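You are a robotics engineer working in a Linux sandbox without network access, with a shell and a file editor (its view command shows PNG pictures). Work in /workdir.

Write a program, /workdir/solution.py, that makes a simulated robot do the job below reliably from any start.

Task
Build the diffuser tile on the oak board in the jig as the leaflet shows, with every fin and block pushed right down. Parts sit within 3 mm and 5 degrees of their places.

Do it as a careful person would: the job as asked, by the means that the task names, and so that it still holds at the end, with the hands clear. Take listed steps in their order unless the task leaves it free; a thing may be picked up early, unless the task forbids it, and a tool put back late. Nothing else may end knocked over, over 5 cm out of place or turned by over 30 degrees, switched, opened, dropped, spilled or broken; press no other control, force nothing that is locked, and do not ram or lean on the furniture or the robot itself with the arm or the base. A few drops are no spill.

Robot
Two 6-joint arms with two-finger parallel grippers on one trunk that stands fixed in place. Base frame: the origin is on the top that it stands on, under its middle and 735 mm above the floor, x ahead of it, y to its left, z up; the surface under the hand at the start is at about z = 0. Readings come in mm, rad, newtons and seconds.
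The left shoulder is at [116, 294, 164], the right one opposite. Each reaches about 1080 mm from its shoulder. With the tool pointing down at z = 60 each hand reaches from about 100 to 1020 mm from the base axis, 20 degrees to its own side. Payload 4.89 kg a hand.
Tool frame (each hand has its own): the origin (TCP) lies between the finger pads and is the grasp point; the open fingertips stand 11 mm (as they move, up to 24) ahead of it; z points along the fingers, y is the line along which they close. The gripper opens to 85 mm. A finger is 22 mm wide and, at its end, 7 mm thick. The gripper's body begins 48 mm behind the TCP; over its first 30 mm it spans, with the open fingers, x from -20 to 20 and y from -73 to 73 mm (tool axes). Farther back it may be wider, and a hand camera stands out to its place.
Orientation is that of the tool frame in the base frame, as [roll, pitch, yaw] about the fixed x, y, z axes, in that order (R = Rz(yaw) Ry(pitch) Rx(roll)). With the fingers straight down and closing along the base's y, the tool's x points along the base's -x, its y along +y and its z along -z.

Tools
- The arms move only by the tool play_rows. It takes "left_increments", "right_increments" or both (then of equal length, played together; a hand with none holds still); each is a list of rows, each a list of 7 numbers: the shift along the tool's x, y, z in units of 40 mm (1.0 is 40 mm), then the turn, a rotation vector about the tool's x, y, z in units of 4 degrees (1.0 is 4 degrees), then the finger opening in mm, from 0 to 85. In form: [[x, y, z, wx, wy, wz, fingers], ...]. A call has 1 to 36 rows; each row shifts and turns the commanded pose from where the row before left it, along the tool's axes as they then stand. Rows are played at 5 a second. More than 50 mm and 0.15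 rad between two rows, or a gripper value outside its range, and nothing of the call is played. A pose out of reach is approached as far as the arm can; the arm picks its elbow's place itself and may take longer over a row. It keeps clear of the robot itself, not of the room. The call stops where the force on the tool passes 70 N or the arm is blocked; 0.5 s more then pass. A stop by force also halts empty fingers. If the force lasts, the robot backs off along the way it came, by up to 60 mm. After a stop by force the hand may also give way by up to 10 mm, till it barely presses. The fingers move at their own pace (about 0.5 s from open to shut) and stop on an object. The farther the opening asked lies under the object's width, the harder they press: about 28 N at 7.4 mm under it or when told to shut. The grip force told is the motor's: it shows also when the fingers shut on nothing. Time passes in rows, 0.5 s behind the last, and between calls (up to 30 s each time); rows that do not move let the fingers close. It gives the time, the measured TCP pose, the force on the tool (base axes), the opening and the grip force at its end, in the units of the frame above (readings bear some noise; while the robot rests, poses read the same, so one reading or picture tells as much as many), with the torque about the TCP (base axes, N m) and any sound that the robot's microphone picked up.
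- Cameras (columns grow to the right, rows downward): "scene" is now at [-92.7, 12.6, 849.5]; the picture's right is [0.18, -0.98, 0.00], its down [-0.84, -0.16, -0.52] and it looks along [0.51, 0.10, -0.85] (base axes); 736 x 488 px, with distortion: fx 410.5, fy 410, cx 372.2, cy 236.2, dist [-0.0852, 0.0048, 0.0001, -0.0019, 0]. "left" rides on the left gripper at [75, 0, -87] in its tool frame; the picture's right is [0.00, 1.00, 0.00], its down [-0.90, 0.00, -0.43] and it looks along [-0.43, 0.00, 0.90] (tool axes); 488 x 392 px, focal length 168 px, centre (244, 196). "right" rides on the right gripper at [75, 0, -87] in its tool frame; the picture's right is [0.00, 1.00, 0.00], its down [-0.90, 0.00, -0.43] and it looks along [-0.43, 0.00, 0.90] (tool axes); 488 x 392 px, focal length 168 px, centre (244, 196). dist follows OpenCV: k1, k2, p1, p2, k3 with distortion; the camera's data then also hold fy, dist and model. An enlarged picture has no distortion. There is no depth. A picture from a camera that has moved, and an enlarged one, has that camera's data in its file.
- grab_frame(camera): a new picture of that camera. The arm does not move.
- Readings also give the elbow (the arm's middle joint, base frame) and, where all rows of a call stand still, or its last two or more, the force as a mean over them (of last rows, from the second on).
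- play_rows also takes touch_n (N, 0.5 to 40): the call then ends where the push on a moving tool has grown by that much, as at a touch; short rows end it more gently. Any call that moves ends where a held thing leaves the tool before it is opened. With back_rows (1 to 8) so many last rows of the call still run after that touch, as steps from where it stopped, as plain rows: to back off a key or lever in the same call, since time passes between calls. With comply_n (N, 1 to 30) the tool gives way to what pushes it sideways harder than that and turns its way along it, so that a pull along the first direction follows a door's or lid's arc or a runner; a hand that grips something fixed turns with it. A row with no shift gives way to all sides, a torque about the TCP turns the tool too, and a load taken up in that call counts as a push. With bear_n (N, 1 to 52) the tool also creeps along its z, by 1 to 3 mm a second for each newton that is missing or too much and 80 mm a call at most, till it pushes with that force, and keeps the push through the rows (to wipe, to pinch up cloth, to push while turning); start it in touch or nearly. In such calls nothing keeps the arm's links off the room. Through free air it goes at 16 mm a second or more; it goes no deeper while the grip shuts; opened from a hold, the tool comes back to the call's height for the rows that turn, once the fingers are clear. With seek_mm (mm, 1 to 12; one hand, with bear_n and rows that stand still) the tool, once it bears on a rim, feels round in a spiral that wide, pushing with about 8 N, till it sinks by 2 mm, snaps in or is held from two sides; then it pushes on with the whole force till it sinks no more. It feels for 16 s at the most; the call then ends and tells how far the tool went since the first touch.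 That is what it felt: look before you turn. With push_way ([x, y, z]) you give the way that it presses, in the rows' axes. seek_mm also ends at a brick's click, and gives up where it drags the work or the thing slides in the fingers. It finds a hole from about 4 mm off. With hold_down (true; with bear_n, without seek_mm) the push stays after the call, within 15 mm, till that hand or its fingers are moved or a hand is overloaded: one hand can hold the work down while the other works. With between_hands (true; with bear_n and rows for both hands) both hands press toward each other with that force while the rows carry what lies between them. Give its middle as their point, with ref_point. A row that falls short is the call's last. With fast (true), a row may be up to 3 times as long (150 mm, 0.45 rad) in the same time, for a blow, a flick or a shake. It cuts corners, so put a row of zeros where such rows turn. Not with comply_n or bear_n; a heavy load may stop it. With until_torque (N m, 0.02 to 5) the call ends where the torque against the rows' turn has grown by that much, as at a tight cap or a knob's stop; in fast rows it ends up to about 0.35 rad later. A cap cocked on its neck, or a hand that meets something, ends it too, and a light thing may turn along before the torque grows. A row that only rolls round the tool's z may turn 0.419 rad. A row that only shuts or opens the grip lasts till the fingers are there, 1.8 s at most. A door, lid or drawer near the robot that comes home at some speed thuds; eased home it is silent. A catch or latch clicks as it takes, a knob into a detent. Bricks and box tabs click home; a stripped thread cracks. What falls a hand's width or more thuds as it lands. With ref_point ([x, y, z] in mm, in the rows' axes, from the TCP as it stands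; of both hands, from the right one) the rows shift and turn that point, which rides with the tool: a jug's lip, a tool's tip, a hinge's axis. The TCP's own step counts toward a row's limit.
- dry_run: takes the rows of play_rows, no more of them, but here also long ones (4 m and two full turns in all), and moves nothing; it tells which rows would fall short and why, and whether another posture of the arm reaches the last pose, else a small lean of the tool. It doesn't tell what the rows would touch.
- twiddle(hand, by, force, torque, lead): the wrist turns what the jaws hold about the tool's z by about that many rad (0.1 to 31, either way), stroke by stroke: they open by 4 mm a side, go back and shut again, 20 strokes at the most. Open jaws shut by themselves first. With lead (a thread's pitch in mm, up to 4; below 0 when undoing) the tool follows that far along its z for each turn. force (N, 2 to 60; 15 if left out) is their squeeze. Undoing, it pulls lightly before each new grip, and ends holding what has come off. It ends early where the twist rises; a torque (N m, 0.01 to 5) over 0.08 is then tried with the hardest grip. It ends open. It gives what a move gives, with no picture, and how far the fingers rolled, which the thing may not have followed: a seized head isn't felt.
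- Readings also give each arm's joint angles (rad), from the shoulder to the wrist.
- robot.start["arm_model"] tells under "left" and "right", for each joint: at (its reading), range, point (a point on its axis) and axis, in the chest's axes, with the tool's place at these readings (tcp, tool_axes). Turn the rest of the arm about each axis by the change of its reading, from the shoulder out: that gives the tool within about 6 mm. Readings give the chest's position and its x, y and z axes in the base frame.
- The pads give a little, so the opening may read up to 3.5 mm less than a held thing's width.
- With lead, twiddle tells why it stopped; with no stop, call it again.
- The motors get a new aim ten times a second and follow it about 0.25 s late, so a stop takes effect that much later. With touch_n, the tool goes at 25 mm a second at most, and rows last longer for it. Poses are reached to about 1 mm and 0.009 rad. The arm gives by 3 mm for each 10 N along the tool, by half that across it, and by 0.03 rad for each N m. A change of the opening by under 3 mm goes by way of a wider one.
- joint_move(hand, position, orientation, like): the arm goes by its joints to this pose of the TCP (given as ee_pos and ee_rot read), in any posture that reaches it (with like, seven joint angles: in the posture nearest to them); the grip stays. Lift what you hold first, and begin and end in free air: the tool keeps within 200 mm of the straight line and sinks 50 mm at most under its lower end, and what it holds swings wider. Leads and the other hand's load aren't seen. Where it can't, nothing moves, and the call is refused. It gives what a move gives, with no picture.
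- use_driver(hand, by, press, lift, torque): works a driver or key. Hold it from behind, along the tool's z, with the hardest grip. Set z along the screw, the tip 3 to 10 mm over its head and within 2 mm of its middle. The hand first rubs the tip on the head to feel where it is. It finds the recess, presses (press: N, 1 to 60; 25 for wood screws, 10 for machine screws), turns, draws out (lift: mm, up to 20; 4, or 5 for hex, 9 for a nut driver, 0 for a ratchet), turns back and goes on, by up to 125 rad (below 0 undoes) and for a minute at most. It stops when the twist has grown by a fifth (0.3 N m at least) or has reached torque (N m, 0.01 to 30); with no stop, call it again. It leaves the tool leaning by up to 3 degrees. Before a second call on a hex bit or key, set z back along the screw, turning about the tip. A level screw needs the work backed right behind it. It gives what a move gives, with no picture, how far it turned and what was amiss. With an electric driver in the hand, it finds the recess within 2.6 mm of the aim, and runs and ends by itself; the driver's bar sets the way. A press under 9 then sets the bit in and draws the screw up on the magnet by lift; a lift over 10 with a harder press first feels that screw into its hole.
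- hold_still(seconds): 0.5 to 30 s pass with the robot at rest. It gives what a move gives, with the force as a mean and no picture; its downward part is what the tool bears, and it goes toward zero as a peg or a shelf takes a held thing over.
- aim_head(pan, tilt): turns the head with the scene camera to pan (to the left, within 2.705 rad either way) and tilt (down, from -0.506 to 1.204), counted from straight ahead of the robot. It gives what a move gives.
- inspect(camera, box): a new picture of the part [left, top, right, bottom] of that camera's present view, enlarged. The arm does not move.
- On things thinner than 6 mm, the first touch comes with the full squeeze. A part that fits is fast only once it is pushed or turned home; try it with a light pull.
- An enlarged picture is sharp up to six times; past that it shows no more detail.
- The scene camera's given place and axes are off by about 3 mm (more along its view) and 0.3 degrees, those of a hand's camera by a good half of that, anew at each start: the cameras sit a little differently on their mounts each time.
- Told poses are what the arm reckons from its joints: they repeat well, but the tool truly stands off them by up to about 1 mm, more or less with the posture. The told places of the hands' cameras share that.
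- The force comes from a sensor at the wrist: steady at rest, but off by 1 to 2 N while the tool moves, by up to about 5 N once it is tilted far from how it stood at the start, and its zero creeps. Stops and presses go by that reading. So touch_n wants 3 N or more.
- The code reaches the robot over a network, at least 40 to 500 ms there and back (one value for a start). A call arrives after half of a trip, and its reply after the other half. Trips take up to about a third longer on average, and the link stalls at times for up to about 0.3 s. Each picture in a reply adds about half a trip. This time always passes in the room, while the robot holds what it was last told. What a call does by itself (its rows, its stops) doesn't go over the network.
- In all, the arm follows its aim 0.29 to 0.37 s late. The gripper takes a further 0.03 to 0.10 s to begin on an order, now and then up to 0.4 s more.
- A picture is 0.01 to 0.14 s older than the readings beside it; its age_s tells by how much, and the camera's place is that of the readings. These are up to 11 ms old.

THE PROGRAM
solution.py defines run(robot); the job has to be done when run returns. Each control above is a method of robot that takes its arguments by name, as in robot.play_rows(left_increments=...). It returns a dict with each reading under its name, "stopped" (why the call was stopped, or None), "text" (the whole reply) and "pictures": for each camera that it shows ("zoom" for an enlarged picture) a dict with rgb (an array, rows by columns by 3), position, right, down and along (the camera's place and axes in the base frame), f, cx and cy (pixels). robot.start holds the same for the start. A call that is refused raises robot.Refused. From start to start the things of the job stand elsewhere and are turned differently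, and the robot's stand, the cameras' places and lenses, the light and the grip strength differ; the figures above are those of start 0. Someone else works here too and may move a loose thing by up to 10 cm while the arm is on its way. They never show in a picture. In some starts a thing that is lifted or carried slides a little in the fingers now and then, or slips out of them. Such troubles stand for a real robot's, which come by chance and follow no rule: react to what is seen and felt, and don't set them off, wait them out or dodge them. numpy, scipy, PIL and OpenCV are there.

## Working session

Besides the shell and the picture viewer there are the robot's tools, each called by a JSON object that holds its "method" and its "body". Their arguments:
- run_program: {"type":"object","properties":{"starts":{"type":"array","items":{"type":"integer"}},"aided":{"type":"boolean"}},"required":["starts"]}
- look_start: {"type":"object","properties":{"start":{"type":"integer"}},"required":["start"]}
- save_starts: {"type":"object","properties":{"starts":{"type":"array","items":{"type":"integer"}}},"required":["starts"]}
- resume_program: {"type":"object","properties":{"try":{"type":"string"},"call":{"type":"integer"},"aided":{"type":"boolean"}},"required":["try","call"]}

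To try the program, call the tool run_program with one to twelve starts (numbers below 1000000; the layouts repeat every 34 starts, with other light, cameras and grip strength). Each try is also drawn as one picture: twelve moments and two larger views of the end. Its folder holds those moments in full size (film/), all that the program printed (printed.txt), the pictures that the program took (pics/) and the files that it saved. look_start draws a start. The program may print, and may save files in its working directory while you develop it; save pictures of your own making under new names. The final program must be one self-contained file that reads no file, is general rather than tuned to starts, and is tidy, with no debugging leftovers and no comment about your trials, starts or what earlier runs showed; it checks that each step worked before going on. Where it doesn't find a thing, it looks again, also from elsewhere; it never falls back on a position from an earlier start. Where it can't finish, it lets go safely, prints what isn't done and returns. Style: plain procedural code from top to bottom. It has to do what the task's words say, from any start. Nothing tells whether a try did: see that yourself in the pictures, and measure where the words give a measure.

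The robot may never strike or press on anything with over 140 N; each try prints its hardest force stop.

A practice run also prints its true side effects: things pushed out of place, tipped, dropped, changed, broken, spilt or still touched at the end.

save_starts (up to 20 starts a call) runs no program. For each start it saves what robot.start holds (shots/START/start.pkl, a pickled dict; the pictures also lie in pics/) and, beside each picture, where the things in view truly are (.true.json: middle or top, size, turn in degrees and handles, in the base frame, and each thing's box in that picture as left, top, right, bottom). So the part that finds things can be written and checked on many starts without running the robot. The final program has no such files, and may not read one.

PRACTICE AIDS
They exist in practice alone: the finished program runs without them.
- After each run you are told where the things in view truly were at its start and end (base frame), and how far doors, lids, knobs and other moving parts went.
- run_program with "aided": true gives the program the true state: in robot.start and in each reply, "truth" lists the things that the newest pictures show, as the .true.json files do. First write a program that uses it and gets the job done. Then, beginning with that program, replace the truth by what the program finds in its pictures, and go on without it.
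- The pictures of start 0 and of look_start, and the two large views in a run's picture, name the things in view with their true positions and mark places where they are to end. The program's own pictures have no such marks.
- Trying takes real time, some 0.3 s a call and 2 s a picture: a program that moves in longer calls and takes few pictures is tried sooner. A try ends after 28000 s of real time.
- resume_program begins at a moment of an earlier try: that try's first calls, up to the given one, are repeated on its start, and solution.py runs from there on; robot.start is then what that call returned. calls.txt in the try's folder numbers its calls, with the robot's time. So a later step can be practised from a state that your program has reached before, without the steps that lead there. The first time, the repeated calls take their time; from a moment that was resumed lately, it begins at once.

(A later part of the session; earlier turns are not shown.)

```bash
cd /workdir; cat > solution.py <<'E'
import pickle
def run(robot):
    out=[]
    for cam,box in (('scene',[130,20,370,200]),('scene',[145,50,255,130]),('scene',[245,35,355,115]),('scene',[160,110,270,190]),('scene',[260,100,370,180]),
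                    ('scene',[220,190,340,280]),('scene',[310,190,430,290]),('scene',[410,200,530,300])):
        r=robot.inspect(camera=cam,box=box)
        print(r['text'])
        p=r['pictures']['zoom']
        print({k:(v if k!='rgb' else v.shape) for k,v in p.items()})
        print(r.keys())
    print([m for m in dir(robot)])
E
```

```text
(no output)
```

{"method": "run_program", "body": {"starts": [9], "aided": true}}

```text
start 9: the program ran to its end; ended at 2 s after 8 calls; force stops 0; side effects: none; picture: runs/004_start9/film.png
truly, at the start (base frame, mm): birch fin middle [258.0, 224.0, 29.0], turned -82.0 degrees; walnut fin middle [310.0, -121.0, 26.0], turned -10.0 degrees; birch fin middle [294.0, 229.0, 29.0], turned -82.0 degrees; walnut fin middle [304.0, -157.0, 26.0], turned -10.0 degrees; birch fin middle [330.0, 233.0, 29.0], turned -82.0 degrees; walnut fin middle [298.0, -192.0, 26.0], turned -10.0 degrees; birch fin middle [365.0, 238.0, 29.0], turned -82.0 degrees; walnut fin middle [291.0, -227.0, 26.0], turned -10.0 degrees; medium teal block middle [303.0, -298.0, 23.0], turned -138.0 degrees; short yellow block middle [108.0, 269.0, 13.0], turned -110.0 degrees; tall red block middle [300.0, -419.0, 32.0], turned -103.0 degrees; short yellow block middle [348.0, 430.0, 13.0], turned -127.0 degrees; tall red block middle [376.0, -291.0, 32.0], turned 81.0 degrees; medium teal block middle [425.0, -371.0, 23.0], turned -81.0 degrees; tall red block middle [177.0, 268.0, 32.0], turned -89.0 degrees; medium teal block middle [109.0, -223.0, 23.0], turned -98.0 degrees
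truly, at the end (base frame, mm): birch fin middle [258.0, 224.0, 29.0], turned -82.0 degrees; walnut fin middle [310.0, -121.0, 26.0], turned -10.0 degrees; birch fin middle [294.0, 229.0, 29.0], turned -82.0 degrees; walnut fin middle [304.0, -157.0, 26.0], turned -10.0 degrees; birch fin middle [330.0, 233.0, 29.0], turned -82.0 degrees; walnut fin middle [298.0, -192.0, 26.0], turned -10.0 degrees; birch fin middle [365.0, 238.0, 29.0], turned -82.0 degrees; walnut fin middle [291.0, -227.0, 26.0], turned -10.0 degrees; medium teal block middle [303.0, -298.0, 23.0], turned -138.0 degrees; short yellow block middle [108.0, 269.0, 13.0], turned -110.0 degrees; tall red block middle [300.0, -419.0, 32.0], turned -103.0 degrees; short yellow block middle [348.0, 430.0, 13.0], turned -127.0 degrees; tall red block middle [376.0, -291.0, 32.0], turned 81.0 degrees; medium teal block middle [425.0, -371.0, 23.0], turned -81.0 degrees; tall red block middle [177.0, 268.0, 32.0], turned -89.0 degrees; medium teal block middle [109.0, -223.0, 23.0], turned -98.0 degrees
 of its own', 'truth', 'pictures'])
5.82 times; it has an f, cx and cy of its own
{'position': array([-96.4,   3.6, 844.6]), 'right': array([ 0.0566, -0.9984,  0.    ]), 'down': array([-0.8861, -0.0503, -0.4608]), 'along': array([ 0.46  ,  0.0261, -0.8875]), 'f': 2445.9, 'cx': 1301.3, 'cy': 756.9, 'age_s': 0.025, 'rgb': (486, 736, 3)}
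dict_keys(['stopped', 'text', '5.82 times; it has an f, cx and cy of its own', 'truth', 'pictures'])
5.93 times; it has an f, cx and cy of its own
{'position': array([-96.4,   3.6, 844.6]), 'right': array([ 0.0566, -0.9984,  0.    ]), 'down': array([-0.8861, -0.0503, -0.4608]), 'along': array([ 0.46  ,  0.0261, -0.8875]), 'f': 2494.1, 'cx': 711.3, 'cy': 820.7, 'age_s': 0.048, 'rgb': (486, 736, 3)}
dict_keys(['stopped', 'text', '5.93 times; it has an f, cx and cy of its own', 'truth', 'pictures'])
5.34 times; it has an f, cx and cy of its own
{'position': array([-96.4,   3.6, 844.6]), 'right': array([ 0.0566, -0.9984,  0.    ]), 'down': array([-0.8861, -0.0503, -0.4608]), 'along': array([ 0.46  ,  0.0261, -0.8875]), 'f': 2244.6, 'cx': 864.1, 'cy': 249.7, 'age_s': 0.034, 'rgb': (486, 736, 3)}
dict_keys(['stopped', 'text', '5.34 times; it has an f, cx and cy of its own', 'truth', 'pictures'])
4.84 times; it has an f, cx and cy of its own
{'position': array([-96.4,   3.6, 844.6]), 'right': array([ 0.0566, -0.9984,  0.    ]), 'down': array([-0.8861, -0.0502, -0.4608]), 'along': array([ 0.46  ,  0.0261, -0.8875]), 'f': 2034.8, 'cx': 378.2, 'cy': 224.5, 'age_s': 0.046, 'rgb': (486, 736, 3)}
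dict_keys(['stopped', 'text', '4.84 times; it has an f, cx and cy of its own', 'truth', 'pictures'])
4.78 times; it has an f, cx and cy of its own
{'position': array([-96.4,   3.6, 844.6]), 'right': array([ 0.0566, -0.9984,  0.    ]), 'down': array([-0.8861, -0.0502, -0.4608]), 'along': array([ 0.46  ,  0.0261, -0.8875]), 'f': 2010.2, 'cx': -106.3, 'cy': 176.0, 'age_s': 0.046, 'rgb': (486, 736, 3)}
dict_keys(['stopped', 'text', '4.78 times; it has an f, cx and cy of its own', 'truth', 'pictures'])
['Refused', '__class__', '__delattr__', '__dict__', '__dir__', '__doc__', '__eq__', '__firstlineno__', '__format__', '__ge__', '__getattr__', '__getattribute__', '__getstate__', '__gt__', '__hash__', '__init__', '__init_subclass__', '__le__', '__lt__', '__module__', '__ne__', '__new__', '__reduce__', '__reduce_ex__', '__repr__', '__setattr__', '__sizeof__', '__static_attributes__', '__str__', '__subclasshook__', '__weakref__', '_answer', '_n', 'start']
```

```bash
cd /workdir; ls runs/004_start9 runs/004_start9/pics; python3 - <<'E'
import cv2,numpy as np,glob
f=sorted(glob.glob('/workdir/runs/004_start9/pics/*zoom*.png'))
print(f)
ims=[cv2.resize(cv2.imread(x),(736,486)) for x in f]
cv2.imwrite('/workdir/w/a.png',np.vstack([np.hstack(ims[1:3]),np.hstack(ims[3:5])]))
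cv2.imwrite('/workdir/w/b.png',np.vstack([np.hstack([ims[0],ims[5]]),np.hstack(ims[6:8])]))
E
```

```text
runs/004_start9:
calls.txt
film
film.png
pics
printed.txt
solution.py

runs/004_start9/pics:
000_left.json
000_left.png
000_right.json
000_right.png
000_scene.json
000_scene.png
001_zoom.json
001_zoom.png
002_zoom.json
002_zoom.png
003_zoom.json
003_zoom.png
004_zoom.json
004_zoom.png
005_zoom.json
005_zoom.png
006_zoom.json
006_zoom.png
007_zoom.json
007_zoom.png
008_zoom.json
008_zoom.png
['/workdir/runs/004_start9/pics/001_zoom.png', '/workdir/runs/004_start9/pics/002_zoom.png', '/workdir/runs/004_start9/pics/003_zoom.png', '/workdir/runs/004_start9/pics/004_zoom.png', '/workdir/runs/004_start9/pics/005_zoom.png', '/workdir/runs/004_start9/pics/006_zoom.png', '/workdir/runs/004_start9/pics/007_zoom.png', '/workdir/runs/004_start9/pics/008_zoom.png']
```

View /workdir/w/a.png

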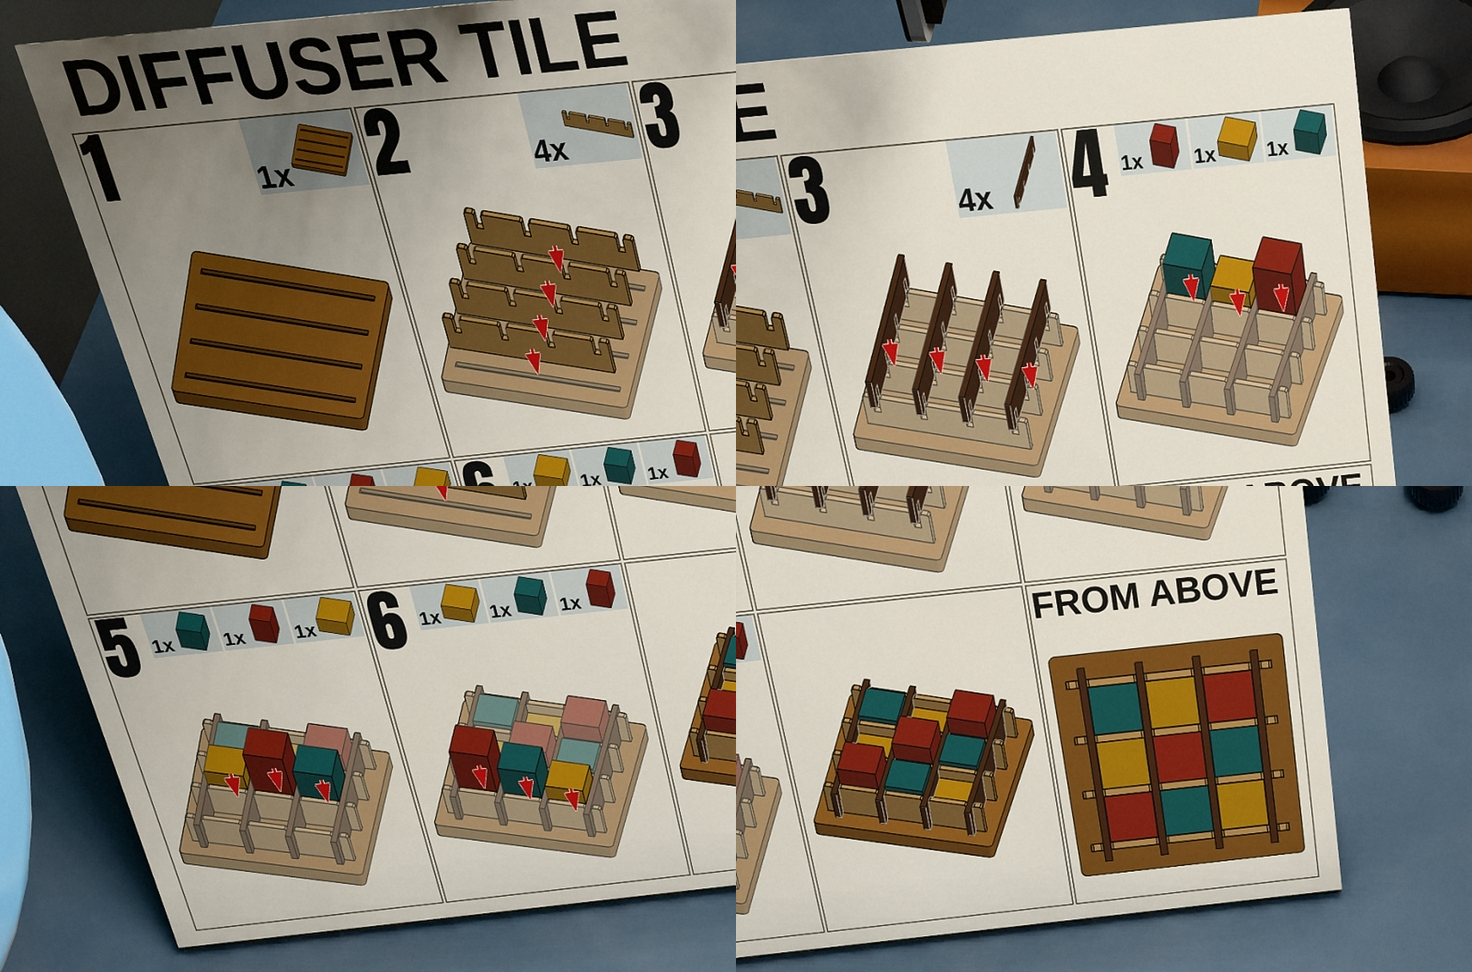

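View /workdir/w/b.png

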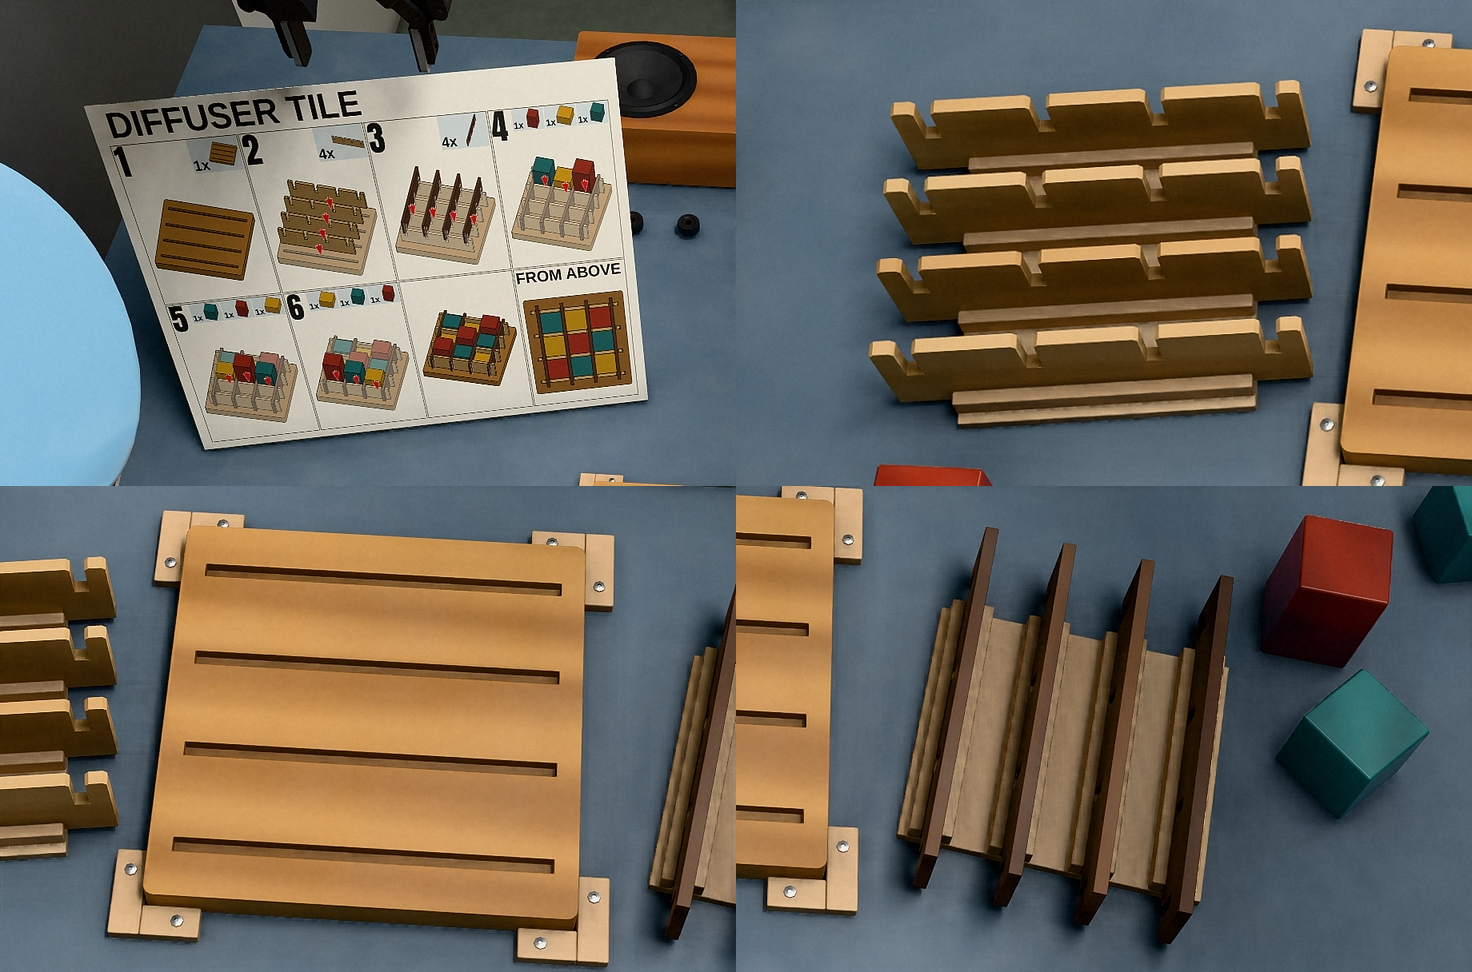

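View /workdir/runs/004_start9/film.png

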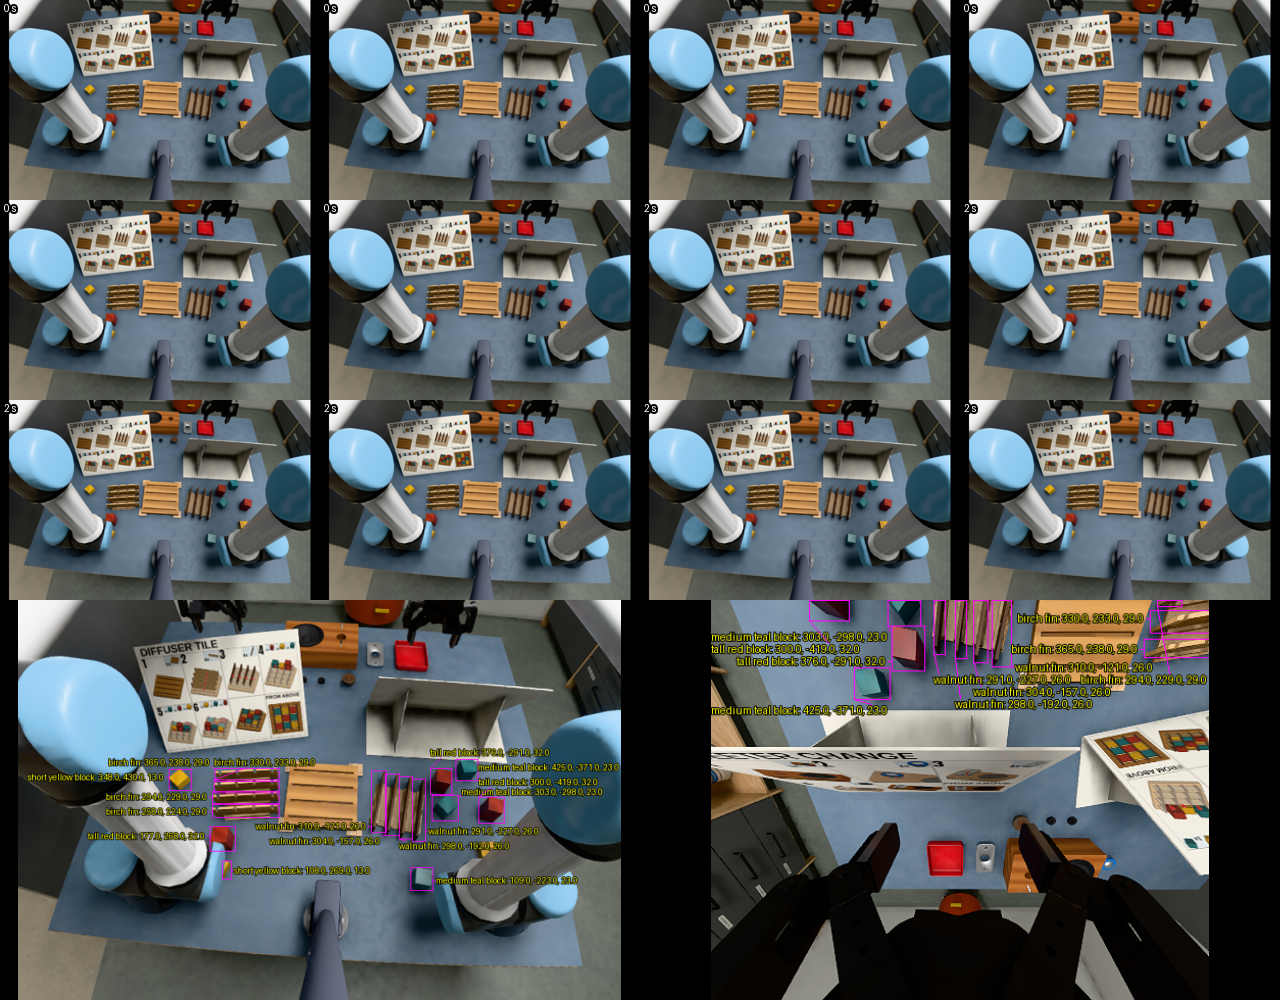

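```bash
cd /workdir; ls runs/004_start9/film; cat runs/004_start9/calls.txt; head -c 1500 runs/004_start9/printed.txt
```

```text
00_0s.png
01_0s.png
02_0s.png
03_0s.png
04_0s.png
05_0s.png
06_2s.png
07_2s.png
08_2s.png
09_2s.png
10_2s.png
11_2s.png
1 0.1 s inspect
2 0.3 s inspect
3 0.5 s inspect
4 0.7 s inspect
5 0.8 s inspect
6 1.1 s inspect
7 1.2 s inspect
8 1.4 s inspect
2.53 times; it has an f, cx and cy of its own
{'position': array([-96.4,   3.6, 844.6]), 'right': array([ 0.0566, -0.9984,  0.    ]), 'down': array([-0.8861, -0.0503, -0.4608]), 'along': array([ 0.46  ,  0.0261, -0.8875]), 'f': 1064.2, 'cx': 693.1, 'cy': 578.1, 'age_s': 0.047, 'rgb': (486, 736, 3)}
dict_keys(['stopped', 'text', '2.53 times; it has an f, cx and cy of its own', 'truth', 'pictures'])
5.59 times; it has an f, cx and cy of its own
{'position': array([-96.4,   3.6, 844.6]), 'right': array([ 0.0566, -0.9984,  0.    ]), 'down': array([-0.8861, -0.0503, -0.4608]), 'along': array([ 0.46  ,  0.0261, -0.8875]), 'f': 2349.9, 'cx': 1360.3, 'cy': 1087.3, 'age_s': 0.036, 'rgb': (486, 736, 3)}
dict_keys(['stopped', 'text', '5.59 times; it has an f, cx and cy of its own', 'truth', 'pictures'])
5.73 times; it has an f, cx and cy of its own
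{'position': array([-96.4,   3.6, 844.6]), 'right': array([ 0.0566, -0.9984,  0.    ]), 'down': array([-0.8861, -0.0502, -0.4608]), 'along': array([ 0.46  ,  0.0261, -0.8875]), 'f': 2410.3, 'cx': 791.4, 'cy': 1187.1, 'age_s': 0.036, 'rgb': (486, 736, 3)}
dict_keys(['stopped', 'text', '5.73 times; it has an f, cx and cy of its own', 'truth', 'pictures'])
5.82 times; it has an f, cx and cy of its own
{'position': array([-96.4,   3.6, 844.6]), 'right': array([ 0.0566, -0.9984,  0.    ]), 'down': array([-0.8861, -0.0503, -0.4608]), 'along': array([ 0.46  ,  0.0261, -0.8875]), 'f': 2445.9, 'cx': 1301.3, 'cy': 756.9, 'age_s': 0.025, 'rgb': (486, 73
```

```bash
cd /workdir; cat > w/reach.py <<'E'
import pickle, numpy as np, json,glob
for s in range(34):
    th={}
    for f in glob.glob(f'shots/{s}/pics/*.true.json'):
        for t in json.load(open(f))['things']:
            th[(t['name'],tuple(t['centre']))]=t
    o=[]
    for (n,c),t in sorted(th.items()):
        if 'block' in n:
            dl=np.hypot(c[0]-60,c[1]-420); dr=np.hypot(c[0]-60,c[1]+420)
            if dl<300 or min(dl,dr)>880 or dr<300: o.append(f"{n.split()[1][0]}({c[0]:.0f},{c[1]:.0f}|{t['yaw']%90:.0f}) {dl:.0f}/{dr:.0f}")
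    print(s,' '.join(o))
E
python3 w/reach.py
cat > solution.py <<'E'
import numpy as np
def run(robot):
    r=robot.play_rows(left_increments=[[0,0,-1,0,0,0,85]]*3,right_increments=[[0,0,-1,0,0,0,85]]*3)
    print(r['text']); print(list(r['pictures']))
E
```

```text
0 y(940,16|82) 968/982 r(908,93|32) 909/991
1 y(959,3|78) 991/994 r(995,84|29) 994/1062
2 t(192,182|6) 272/616 y(211,363|36) 161/797 y(946,89|15) 946/1022 r(114,156|86) 269/579 r(947,-51|32) 1004/961
3 t(148,-259|28) 685/183 t(306,-310|22) 770/269 y(292,447|15) 234/898 r(214,468|17) 161/901
4 t(158,-295|77) 722/159 t(304,-324|7) 783/262 y(293,421|16) 233/873 r(289,-394|28) 846/230 r(303,499|20) 256/951
5 t(306,295|61) 276/756 y(889,-28|83) 942/917 r(113,144|30) 281/566 r(988,10|8) 1015/1023
6 t(199,244|18) 224/678 y(891,31|84) 918/945 r(126,151|40) 277/575 r(916,105|79) 912/1004
7 t(144,149|24) 284/575 y(906,53|21) 922/969
8 y(217,289|25) 204/726 y(921,141|74) 905/1028 r(1006,160|26) 981/1110
9 t(109,-223|82) 645/203 t(303,-298|42) 758/272 y(108,269|70) 158/691 y(348,430|53) 288/897 r(177,268|1) 192/698 r(300,-419|77) 873/240
10 t(926,-136|68) 1029/911 y(67,-284|20) 704/136 r(87,-192|56) 613/230 r(926,-226|31) 1080/887
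11 t(319,279|35) 295/745 y(864,-11|16) 912/902 r(975,63|71) 982/1035
12 y(911,-49|31) 972/928 y(942,136|68) 927/1043 r(82,170|3) 251/590
13 t(188,260|11) 205/692 y(950,-18|79) 992/977 r(964,79|61) 966/1033
14 t(189,245|0) 217/677 y(926,112|33) 919/1016 y(936,6|19) 969/974
15 y(874,62|28) 889/946 y(948,40|12) 966/1000 r(153,145|85) 290/573 r(1026,26|46) 1043/1064
16 t(202,178|4) 281/615 y(924,-47|83) 982/941 y(947,183|29) 918/1073 r(87,138|4) 283/559 r(887,80|74) 894/966
17 t(208,222|28) 247/659 y(948,-17|78) 990/975 r(985,82|55) 985/1052
18 t(238,281|51) 226/723 y(905,14|68) 937/950 r(919,88|74) 921/998
19 t(272,274|7) 257/726 y(906,-23|73) 955/935 r(999,-52|53) 1051/1009
20 t(257,235|44) 270/684 y(928,35|63) 950/980 r(882,-38|9) 941/906
21 t(184,-209|89) 641/245 y(322,469|30) 267/927 r(308,-322|79) 782/267
22 t(333,302|28) 297/772 y(892,-68|56) 965/903 y(956,175|38) 929/1076 r(907,107|7) 903/998
23 y(932,71|79) 939/1001 r(1023,53|44) 1031/1073
24 t(270,240|61) 277/693 y(945,6|13) 977/982 r(104,127|27) 296/549 r(928,104|11) 924/1014
25 y(88,-294|84) 715/129 r(92,-202|66) 623/220
26 t(204,268|61) 209/703 y(863,7|52) 903/909 y(911,183|9) 883/1043 r(990,167|51) 964/1100
27 t(191,160|81) 291/595 y(933,154|7) 913/1045 y(934,-70|85) 1002/941 r(98,196|85) 227/617 r(1045,-37|34) 1086/1057
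28 t(180,239|73) 217/670 y(846,-11|4) 896/886 r(972,21|32) 995/1013
29 t(179,178|56) 270/610 y(898,12|0) 932/943 r(968,90|81) 966/1041
30 t(240,263|39) 239/706 y(906,-9|27) 949/941 r(929,82|27) 932/1004
31 t(253,234|74) 268/682 y(918,151|82) 899/1031 y(937,-58|64) 999/949 r(997,79|0) 997/1062
32 y(897,-22|74) 947/927 y(921,123|68) 911/1018
33 t(289,300|39) 259/756 y(947,3|13) 980/983 y(998,170|6) 971/1108 r(137,135|0) 295/560 r(1062,90|36) 1055/1124
```

```bash
cd /workdir; python3 - <<'E'
import pickle, numpy as np, cv2
ims=[]
for s,c,b in [(1,'scene',(500,140,620,240)),(5,'scene',(450,130,570,230)),(6,'scene',(520,215,640,315)),(12,'scene',(430,100,550,200)),(16,'scene',(470,80,590,180)),(21,'scene',(230,80,350,180)),(25,'scene',(210,170,330,270)),(10,'scene',(380,140,500,240)),(3,'left',(73,140,383,374)),(4,'left',(73,140,383,374)),(19,'scene',(410,80,530,180)),(20,'scene',(470,90,590,190))]:
    d=pickle.load(open(f'/workdir/shots/{s}/start.pkl','rb'))
    im=d['pictures'][c]['rgb'][b[1]:b[3],b[0]:b[2],::-1].copy()
    im=cv2.resize(im,(360,300),interpolation=cv2.INTER_CUBIC)
    cv2.putText(im,str(s),(10,30),0,1,(0,0,255),2); ims.append(im)
cv2.imwrite('/workdir/w/m.png',np.vstack([np.hstack(ims[i:i+4]) for i in range(0,12,4)]))
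E
```

```text
(no output)
```

View /workdir/w/m.png

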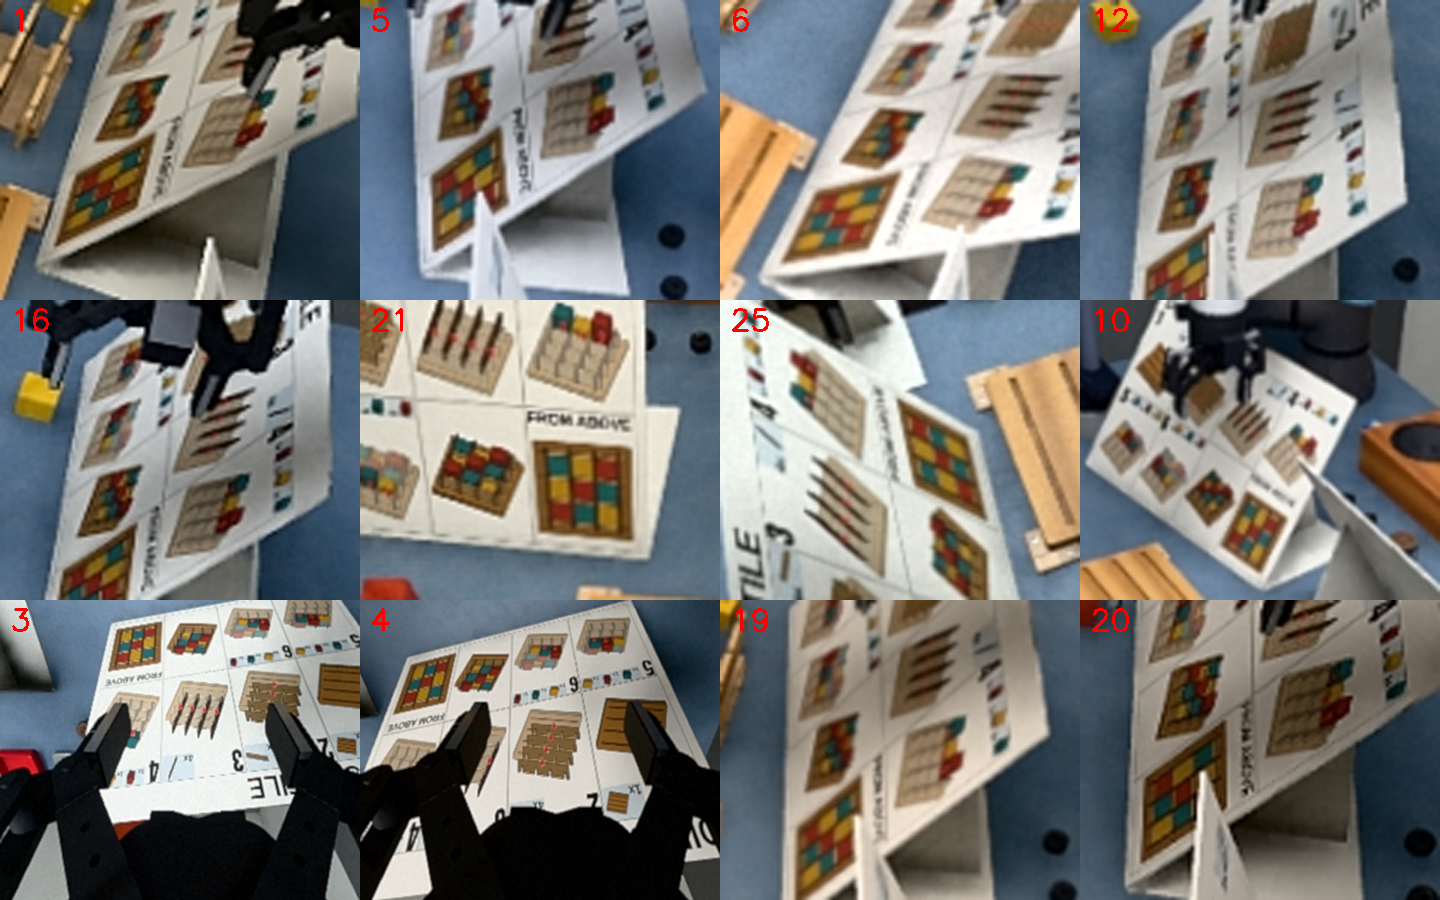

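```bash
cd /workdir; cat > solution.py <<'E'
import numpy as np
B={(334,772):('scene',(230,80,350,180)),(506,243):('left',(73,140,283,300)),(471,305):('left',(73,140,283,300)),(386,-40):('scene',(210,170,330,270)),(549,432):('scene',(520,215,640,315)),(596,299):('scene',(500,140,620,240))}
def run(robot):
    p=robot.start['left_ee_pos']
    k=min(B,key=lambda k:abs(k[0]-p[0])+abs(k[1]-p[1]))
    robot.inspect(camera=B[k][0],box=list(B[k][1]))
    r=robot.play_rows(left_increments=[[0,0,-1,0,0,0,85]]*3,right_increments=[[0,0,-1,0,0,0,85]]*3)
    print(list(r['pictures']), r['text'][-300:])
E
```

```text
(no output)
```

{"method": "run_program", "body": {"starts": [21,55,3,4,25,40], "aided": true}}

```text
start 21: the program ran to its end; ended at 2 s after 2 calls; force stops 0; side effects: none; picture: runs/005_start21/film.png
truly, at the start (base frame, mm): birch fin middle [185.0, 351.0, 29.0], turned -95.0 degrees; walnut fin middle [233.0, -29.0, 26.0], turned -8.0 degrees; birch fin middle [220.0, 347.0, 29.0], turned -95.0 degrees; walnut fin middle [228.0, -64.0, 26.0], turned -8.0 degrees; birch fin middle [256.0, 344.0, 29.0], turned -95.0 degrees; walnut fin middle [223.0, -100.0, 26.0], turned -8.0 degrees; birch fin middle [292.0, 341.0, 29.0], turned -95.0 degrees; walnut fin middle [218.0, -136.0, 26.0], turned -8.0 degrees; medium teal block middle [297.0, -228.0, 23.0], turned -71.0 degrees; short yellow block middle [322.0, 469.0, 13.0], turned -60.0 degrees; tall red block middle [308.0, -322.0, 32.0], turned -101.0 degrees; short yellow block middle [413.0, 508.0, 13.0], turned -90.0 degrees; tall red block middle [373.0, -157.0, 32.0], turned -92.0 degrees; medium teal block middle [397.0, -286.0, 23.0], turned -59.0 degrees; tall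 red block middle [376.0, 397.0, 32.0], turned -86.0 degrees; medium teal block middle [184.0, -209.0, 23.0], turned -91.0 degrees
truly, at the end (base frame, mm): birch fin middle [185.0, 351.0, 29.0], turned -95.0 degrees; walnut fin middle [233.0, -29.0, 26.0], turned -8.0 degrees; birch fin middle [220.0, 347.0, 29.0], turned -95.0 degrees; walnut fin middle [228.0, -64.0, 26.0], turned -8.0 degrees; birch fin middle [256.0, 344.0, 29.0], turned -95.0 degrees; walnut fin middle [223.0, -100.0, 26.0], turned -8.0 degrees; birch fin middle [292.0, 341.0, 29.0], turned -95.0 degrees; walnut fin middle [218.0, -136.0, 26.0], turned -8.0 degrees; medium teal block middle [297.0, -228.0, 23.0], turned -71.0 degrees; short yellow block middle [322.0, 469.0, 13.0], turned -60.0 degrees; tall red block middle [308.0, -322.0, 32.0], turned -101.0 degrees; short yellow block middle [413.0, 508.0, 13.0], turned -90.0 degrees; tall red block middle [373.0, -157.0, 32.0], turned -92.0 degrees; medium teal block middle [397.0, -286.0, 23.0], turned -59.0 degrees; tall red block middle [376.0, 397.0, 32.0], turned -86.0 degrees; medium teal block middle [184.0, -209.0, 23.0], turned -91.0 degrees
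[] .459]
right_elbow: [188.1, -349.0, 563.1]
left joints allow a turn about the tool's z of: [1.745, -4.189]
right joints allow a turn about the tool's z of: [2.443, -3.491]
chest position: [0.1, -0.2, 163.9]
chest axes: [[1.0, 0.0, 0.0], [0.0, 1.0, 0.0], [0.0, 0.0, 1.0]]
head pan, tilt: [0.077, 1.148]

start 55: the program ran to its end; ended at 1 s after 2 calls; force stops 0; side effects: none; picture: runs/005_start55/film.png
truly, at the start (base frame, mm): birch fin middle [185.0, 351.0, 29.0], turned -95.0 degrees; walnut fin middle [233.0, -29.0, 26.0], turned -8.0 degrees; birch fin middle [220.0, 347.0, 29.0], turned -95.0 degrees; walnut fin middle [228.0, -64.0, 26.0], turned -8.0 degrees; birch fin middle [256.0, 344.0, 29.0], turned -95.0 degrees; walnut fin middle [223.0, -100.0, 26.0], turned -8.0 degrees; birch fin middle [292.0, 341.0, 29.0], turned -95.0 degrees; walnut fin middle [218.0, -136.0, 26.0], turned -8.0 degrees; medium teal block middle [297.0, -228.0, 23.0], turned -71.0 degrees; short yellow block middle [322.0, 469.0, 13.0], turned -60.0 degrees; tall red block middle [308.0, -322.0, 32.0], turned -101.0 degrees; short yellow block middle [413.0, 508.0, 13.0], turned -90.0 degrees; tall red block middle [373.0, -157.0, 32.0], turned -92.0 degrees; medium teal block middle [397.0, -286.0, 23.0], turned -59.0 degrees; tall red block middle [376.0, 397.0, 32.0], turned -86.0 degrees; medium teal block middle [184.0, -209.0, 23.0], turned -91.0 degrees
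truly, at the end (base frame, mm): birch fin middle [185.0, 351.0, 29.0], turned -95.0 degrees; walnut fin middle [233.0, -29.0, 26.0], turned -8.0 degrees; birch fin middle [220.0, 347.0, 29.0], turned -95.0 degrees; walnut fin middle [228.0, -64.0, 26.0], turned -8.0 degrees; birch fin middle [256.0, 344.0, 29.0], turned -95.0 degrees; walnut fin middle [223.0, -100.0, 26.0], turned -8.0 degrees; birch fin middle [292.0, 341.0, 29.0], turned -95.0 degrees; walnut fin middle [218.0, -136.0, 26.0], turned -8.0 degrees; medium teal block middle [297.0, -228.0, 23.0], turned -71.0 degrees; short yellow block middle [322.0, 469.0, 13.0], turned -60.0 degrees; tall red block middle [308.0, -322.0, 32.0], turned -101.0 degrees; short yellow block middle [413.0, 508.0, 13.0], turned -90.0 degrees; tall red block middle [373.0, -157.0, 32.0], turned -92.0 degrees; medium teal block middle [397.0, -286.0, 23.0], turned -59.0 degrees; tall red block middle [376.0, 397.0, 32.0], turned -86.0 degrees; medium teal block middle [184.0, -209.0, 23.0], turned -91.0 degrees
[] 0.609]
right_elbow: [145.0, -352.0, 574.9]
left joints allow a turn about the tool's z of: [2.443, -3.491]
right joints allow a turn about the tool's z of: [2.443, -3.665]
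chest position: [0.1, 0.2, 164.1]
chest axes: [[1.0, 0.0, 0.0], [0.0, 1.0, 0.0], [0.0, 0.0, 1.0]]
head pan, tilt: [0.188, 1.134]

start 3: the program ran to its end; ended at 2 s after 2 calls; force stops 0; side effects: none; picture: runs/005_start3/film.png
truly, at the start (base frame, mm): birch fin middle [273.0, 284.0, 29.0], turned -110.0 degrees; walnut fin middle [258.0, -127.0, 26.0], turned 19.0 degrees; birch fin middle [307.0, 272.0, 29.0], turned -110.0 degrees; walnut fin middle [270.0, -161.0, 26.0], turned 19.0 degrees; birch fin middle [341.0, 260.0, 29.0], turned -110.0 degrees; walnut fin middle [281.0, -195.0, 26.0], turned 19.0 degrees; birch fin middle [375.0, 248.0, 29.0], turned -110.0 degrees; walnut fin middle [293.0, -229.0, 26.0], turned 19.0 degrees; medium teal block middle [306.0, -310.0, 23.0], turned -68.0 degrees; short yellow block middle [292.0, 447.0, 13.0], turned -75.0 degrees; tall red block middle [431.0, -237.0, 32.0], turned -85.0 degrees; medium teal block middle [384.0, -359.0, 23.0], turned -102.0 degrees; tall red block middle [214.0, 468.0, 32.0], turned -163.0 degrees; medium teal block middle [148.0, -259.0, 23.0], turned -62.0 degrees; leaflet middle [581.0, 292.0, 133.0], turned -81.0 degrees; leaflet middle [566.0, -300.0, 133.0], turned 90.0 degrees
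truly, at the end (base frame, mm): birch fin middle [273.0, 284.0, 29.0], turned -110.0 degrees; walnut fin middle [258.0, -127.0, 26.0], turned 19.0 degrees; birch fin middle [307.0, 272.0, 29.0], turned -110.0 degrees; walnut fin middle [270.0, -161.0, 26.0], turned 19.0 degrees; birch fin middle [341.0, 260.0, 29.0], turned -110.0 degrees; walnut fin middle [281.0, -195.0, 26.0], turned 19.0 degrees; birch fin middle [375.0, 248.0, 29.0], turned -110.0 degrees; walnut fin middle [293.0, -229.0, 26.0], turned 19.0 degrees; medium teal block middle [306.0, -310.0, 23.0], turned -68.0 degrees; tall red block middle [265.0, -418.0, 32.0], turned -32.0 degrees; short yellow block middle [292.0, 447.0, 13.0], turned -75.0 degrees; tall red block middle [431.0, -237.0, 32.0], turned -85.0 degrees; medium teal block middle [384.0, -359.0, 23.0], turned -102.0 degrees; tall red block middle [214.0, 468.0, 32.0], turned -163.0 degrees; medium teal block middle [148.0, -259.0, 23.0], turned -62.0 degrees; leaflet middle [581.0, 292.0, 133.0], turned -81.0 degrees
[] 202, 0.0, 1.08, 1.281, 1.571, 0.213]
right_elbow: [141.9, -395.1, 580.1]
left joints allow a turn about the tool's z of: [3.142, -2.967]
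right joints allow a turn about the tool's z of: [2.793, -3.142]
chest position: [-0.2, 0.1, 163.9]
chest axes: [[1.0, 0.0, 0.0], [0.0, 1.0, 0.0], [0.0, 0.0, 1.0]]

start 4: the program ran to its end; ended at 2 s after 2 calls; force stops 0; side effects: none; picture: runs/005_start4/film.png
truly, at the start (base frame, mm): walnut fin middle [314.0, -122.0, 26.0], turned -10.0 degrees; walnut fin middle [307.0, -158.0, 26.0], turned -10.0 degrees; birch fin middle [267.0, 254.0, 29.0], turned -82.0 degrees; walnut fin middle [301.0, -193.0, 26.0], turned -10.0 degrees; birch fin middle [303.0, 259.0, 29.0], turned -82.0 degrees; walnut fin middle [295.0, -229.0, 26.0], turned -10.0 degrees; medium teal block middle [304.0, -324.0, 23.0], turned -83.0 degrees; short yellow block middle [293.0, 421.0, 13.0], turned -74.0 degrees; tall red block middle [289.0, -394.0, 32.0], turned -62.0 degrees; short yellow block middle [378.0, 407.0, 13.0], turned -105.0 degrees; tall red block middle [377.0, -315.0, 32.0], turned -71.0 degrees; medium teal block middle [366.0, -394.0, 23.0], turned -79.0 degrees; tall red block middle [303.0, 499.0, 32.0], turned 20.0 degrees; medium teal block middle [158.0, -295.0, 23.0], turned -103.0 degrees; leaflet middle [580.0, 245.0, 133.0], turned -77.0 degrees; leaflet middle [565.0, -299.0, 133.0], turned 90.0 degrees
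truly, at the end (base frame, mm): walnut fin middle [314.0, -122.0, 26.0], turned -10.0 degrees; walnut fin middle [307.0, -158.0, 26.0], turned -10.0 degrees; birch fin middle [267.0, 254.0, 29.0], turned -82.0 degrees; walnut fin middle [301.0, -193.0, 26.0], turned -10.0 degrees; birch fin middle [303.0, 259.0, 29.0], turned -82.0 degrees; walnut fin middle [295.0, -229.0, 26.0], turned -10.0 degrees; medium teal block middle [304.0, -324.0, 23.0], turned -83.0 degrees; short yellow block middle [293.0, 421.0, 13.0], turned -74.0 degrees; tall red block middle [289.0, -394.0, 32.0], turned -62.0 degrees; short yellow block middle [378.0, 407.0, 13.0], turned -105.0 degrees; tall red block middle [377.0, -315.0, 32.0], turned -71.0 degrees; medium teal block middle [366.0, -394.0, 23.0], turned -79.0 degrees; tall red block middle [303.0, 499.0, 32.0], turned 20.0 degrees; medium teal block middle [158.0, -295.0, 23.0], turned -103.0 degrees; leaflet middle [580.0, 245.0, 133.0], turned -77.0 degrees; leaflet middle [565.0, -299.0, 133.0], turned 90.0 degrees
[] .093, 0.0, 1.391, 1.484, 1.571, 0.257]
right_elbow: [95.8, -403.0, 587.1]
left joints allow a turn about the tool's z of: [2.967, -2.967]
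right joints allow a turn about the tool's z of: [2.793, -3.316]
chest position: [0.1, 0.1, 164.1]
chest axes: [[1.0, 0.0, 0.0], [0.0, 1.0, 0.0], [0.0, 0.0, 1.0]]

start 25: the program ran to its end; ended at 2 s after 2 calls; force stops 0; side effects: none; picture: runs/005_start25/film.png
truly, at the start (base frame, mm): birch fin middle [231.0, -241.0, 29.0], turned -16.0 degrees; walnut fin middle [616.0, -293.0, 26.0], turned 101.0 degrees; birch fin middle [241.0, -206.0, 29.0], turned -16.0 degrees; walnut fin middle [652.0, -286.0, 26.0], turned 101.0 degrees; birch fin middle [251.0, -172.0, 29.0], turned -16.0 degrees; walnut fin middle [687.0, -278.0, 26.0], turned 101.0 degrees; birch fin middle [261.0, -137.0, 29.0], turned -16.0 degrees; walnut fin middle [722.0, -271.0, 26.0], turned 101.0 degrees; medium teal block middle [699.0, -114.0, 23.0], turned -21.0 degrees; short yellow block middle [88.0, -294.0, 13.0], turned -6.0 degrees; tall red block middle [867.0, -214.0, 32.0], turned 18.0 degrees; short yellow block middle [69.0, -117.0, 13.0], turned -13.0 degrees; tall red block middle [776.0, -122.0, 32.0], turned 18.0 degrees; medium teal block middle [862.0, -134.0, 23.0], turned 46.0 degrees; tall red block middle [92.0, -202.0, 32.0], turned -24.0 degrees; medium teal block middle [800.0, -270.0, 23.0], turned -9.0 degrees
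truly, at the end (base frame, mm): birch fin middle [231.0, -241.0, 29.0], turned -16.0 degrees; walnut fin middle [616.0, -293.0, 26.0], turned 101.0 degrees; birch fin middle [241.0, -206.0, 29.0], turned -16.0 degrees; walnut fin middle [652.0, -286.0, 26.0], turned 101.0 degrees; birch fin middle [251.0, -172.0, 29.0], turned -16.0 degrees; walnut fin middle [687.0, -278.0, 26.0], turned 101.0 degrees; birch fin middle [261.0, -137.0, 29.0], turned -16.0 degrees; walnut fin middle [722.0, -271.0, 26.0], turned 101.0 degrees; medium teal block middle [699.0, -114.0, 23.0], turned -21.0 degrees; short yellow block middle [88.0, -294.0, 13.0], turned -6.0 degrees; tall red block middle [867.0, -214.0, 32.0], turned 18.0 degrees; short yellow block middle [69.0, -117.0, 13.0], turned -13.0 degrees; tall red block middle [776.0, -122.0, 32.0], turned 18.0 degrees; medium teal block middle [862.0, -134.0, 23.0], turned 46.0 degrees; tall red block middle [92.0, -202.0, 32.0], turned -24.0 degrees; medium teal block middle [800.0, -270.0, 23.0], turned -9.0 degrees
[] .527]
right_elbow: [-81.7, -330.1, 554.1]
left joints allow a turn about the tool's z of: [3.665, -2.269]
right joints allow a turn about the tool's z of: [3.491, -2.443]
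chest position: [0.1, 0.0, 164.1]
chest axes: [[1.0, 0.0, 0.0], [0.0, 1.0, 0.0], [0.0, 0.0, 1.0]]
head pan, tilt: [-0.389, 1.026]

start 40: the program ran to its end; ended at 2 s after 2 calls; force stops 0; side effects: none; picture: runs/005_start40/film.png
truly, at the start (base frame, mm): birch fin middle [788.0, 201.0, 29.0], turned 175.0 degrees; walnut fin middle [364.0, 187.0, 26.0], turned -88.0 degrees; birch fin middle [785.0, 165.0, 29.0], turned 175.0 degrees; walnut fin middle [328.0, 185.0, 26.0], turned -88.0 degrees; birch fin middle [782.0, 129.0, 29.0], turned 175.0 degrees; walnut fin middle [292.0, 184.0, 26.0], turned -88.0 degrees; birch fin middle [778.0, 94.0, 29.0], turned 175.0 degrees; walnut fin middle [256.0, 183.0, 26.0], turned -88.0 degrees; medium teal block middle [185.0, -31.0, 23.0], turned 179.0 degrees; short yellow block middle [914.0, 214.0, 13.0], turned 156.0 degrees; tall red block middle [126.0, 151.0, 32.0], turned -140.0 degrees; short yellow block middle [891.0, 31.0, 13.0], turned 174.0 degrees; tall red block middle [277.0, 55.0, 32.0], turned 37.0 degrees; medium teal block middle [151.0, 34.0, 23.0], turned 17.0 degrees; tall red block middle [916.0, 105.0, 32.0], turned 169.0 degrees; medium teal block middle [199.0, 244.0, 23.0], turned -162.0 degrees
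truly, at the end (base frame, mm): birch fin middle [788.0, 201.0, 29.0], turned 175.0 degrees; walnut fin middle [364.0, 187.0, 26.0], turned -88.0 degrees; birch fin middle [785.0, 165.0, 29.0], turned 175.0 degrees; walnut fin middle [328.0, 185.0, 26.0], turned -88.0 degrees; birch fin middle [782.0, 129.0, 29.0], turned 175.0 degrees; walnut fin middle [292.0, 184.0, 26.0], turned -88.0 degrees; birch fin middle [778.0, 94.0, 29.0], turned 175.0 degrees; walnut fin middle [256.0, 183.0, 26.0], turned -88.0 degrees; medium teal block middle [185.0, -31.0, 23.0], turned 179.0 degrees; short yellow block middle [914.0, 214.0, 13.0], turned 156.0 degrees; tall red block middle [126.0, 151.0, 32.0], turned -140.0 degrees; short yellow block middle [891.0, 31.0, 13.0], turned 174.0 degrees; tall red block middle [277.0, 55.0, 32.0], turned 37.0 degrees; medium teal block middle [151.0, 34.0, 23.0], turned 17.0 degrees; tall red block middle [916.0, 105.0, 32.0], turned 169.0 degrees; medium teal block middle [199.0, 244.0, 23.0], turned -162.0 degrees
[] .382]
right_elbow: [148.1, -377.1, 578.0]
left joints allow a turn about the tool's z of: [2.793, -3.142]
right joints allow a turn about the tool's z of: [2.618, -3.316]
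chest position: [0.0, -0.1, 164.0]
chest axes: [[1.0, 0.0, 0.0], [0.0, 1.0, 0.0], [0.0, 0.0, 1.0]]
head pan, tilt: [0.515, 0.934]
```

```bash
cd /workdir; ls runs; python3 - <<'E'
import cv2,numpy as np,glob
f=sorted(glob.glob('/workdir/runs/*/pics/001_zoom.png'))[1:]
print(f)
ims=[cv2.resize(cv2.imread(x),(490,380)) for x in f]
cv2.imwrite('/workdir/w/a.png',np.vstack([np.hstack(ims[0:3]),np.hstack(ims[3:6])]))
E
```

```text
002_start1
004_start9
005_start21
005_start25
005_start3
005_start4
005_start40
005_start55
['/workdir/runs/005_start21/pics/001_zoom.png', '/workdir/runs/005_start25/pics/001_zoom.png', '/workdir/runs/005_start3/pics/001_zoom.png', '/workdir/runs/005_start4/pics/001_zoom.png', '/workdir/runs/005_start40/pics/001_zoom.png', '/workdir/runs/005_start55/pics/001_zoom.png']
```

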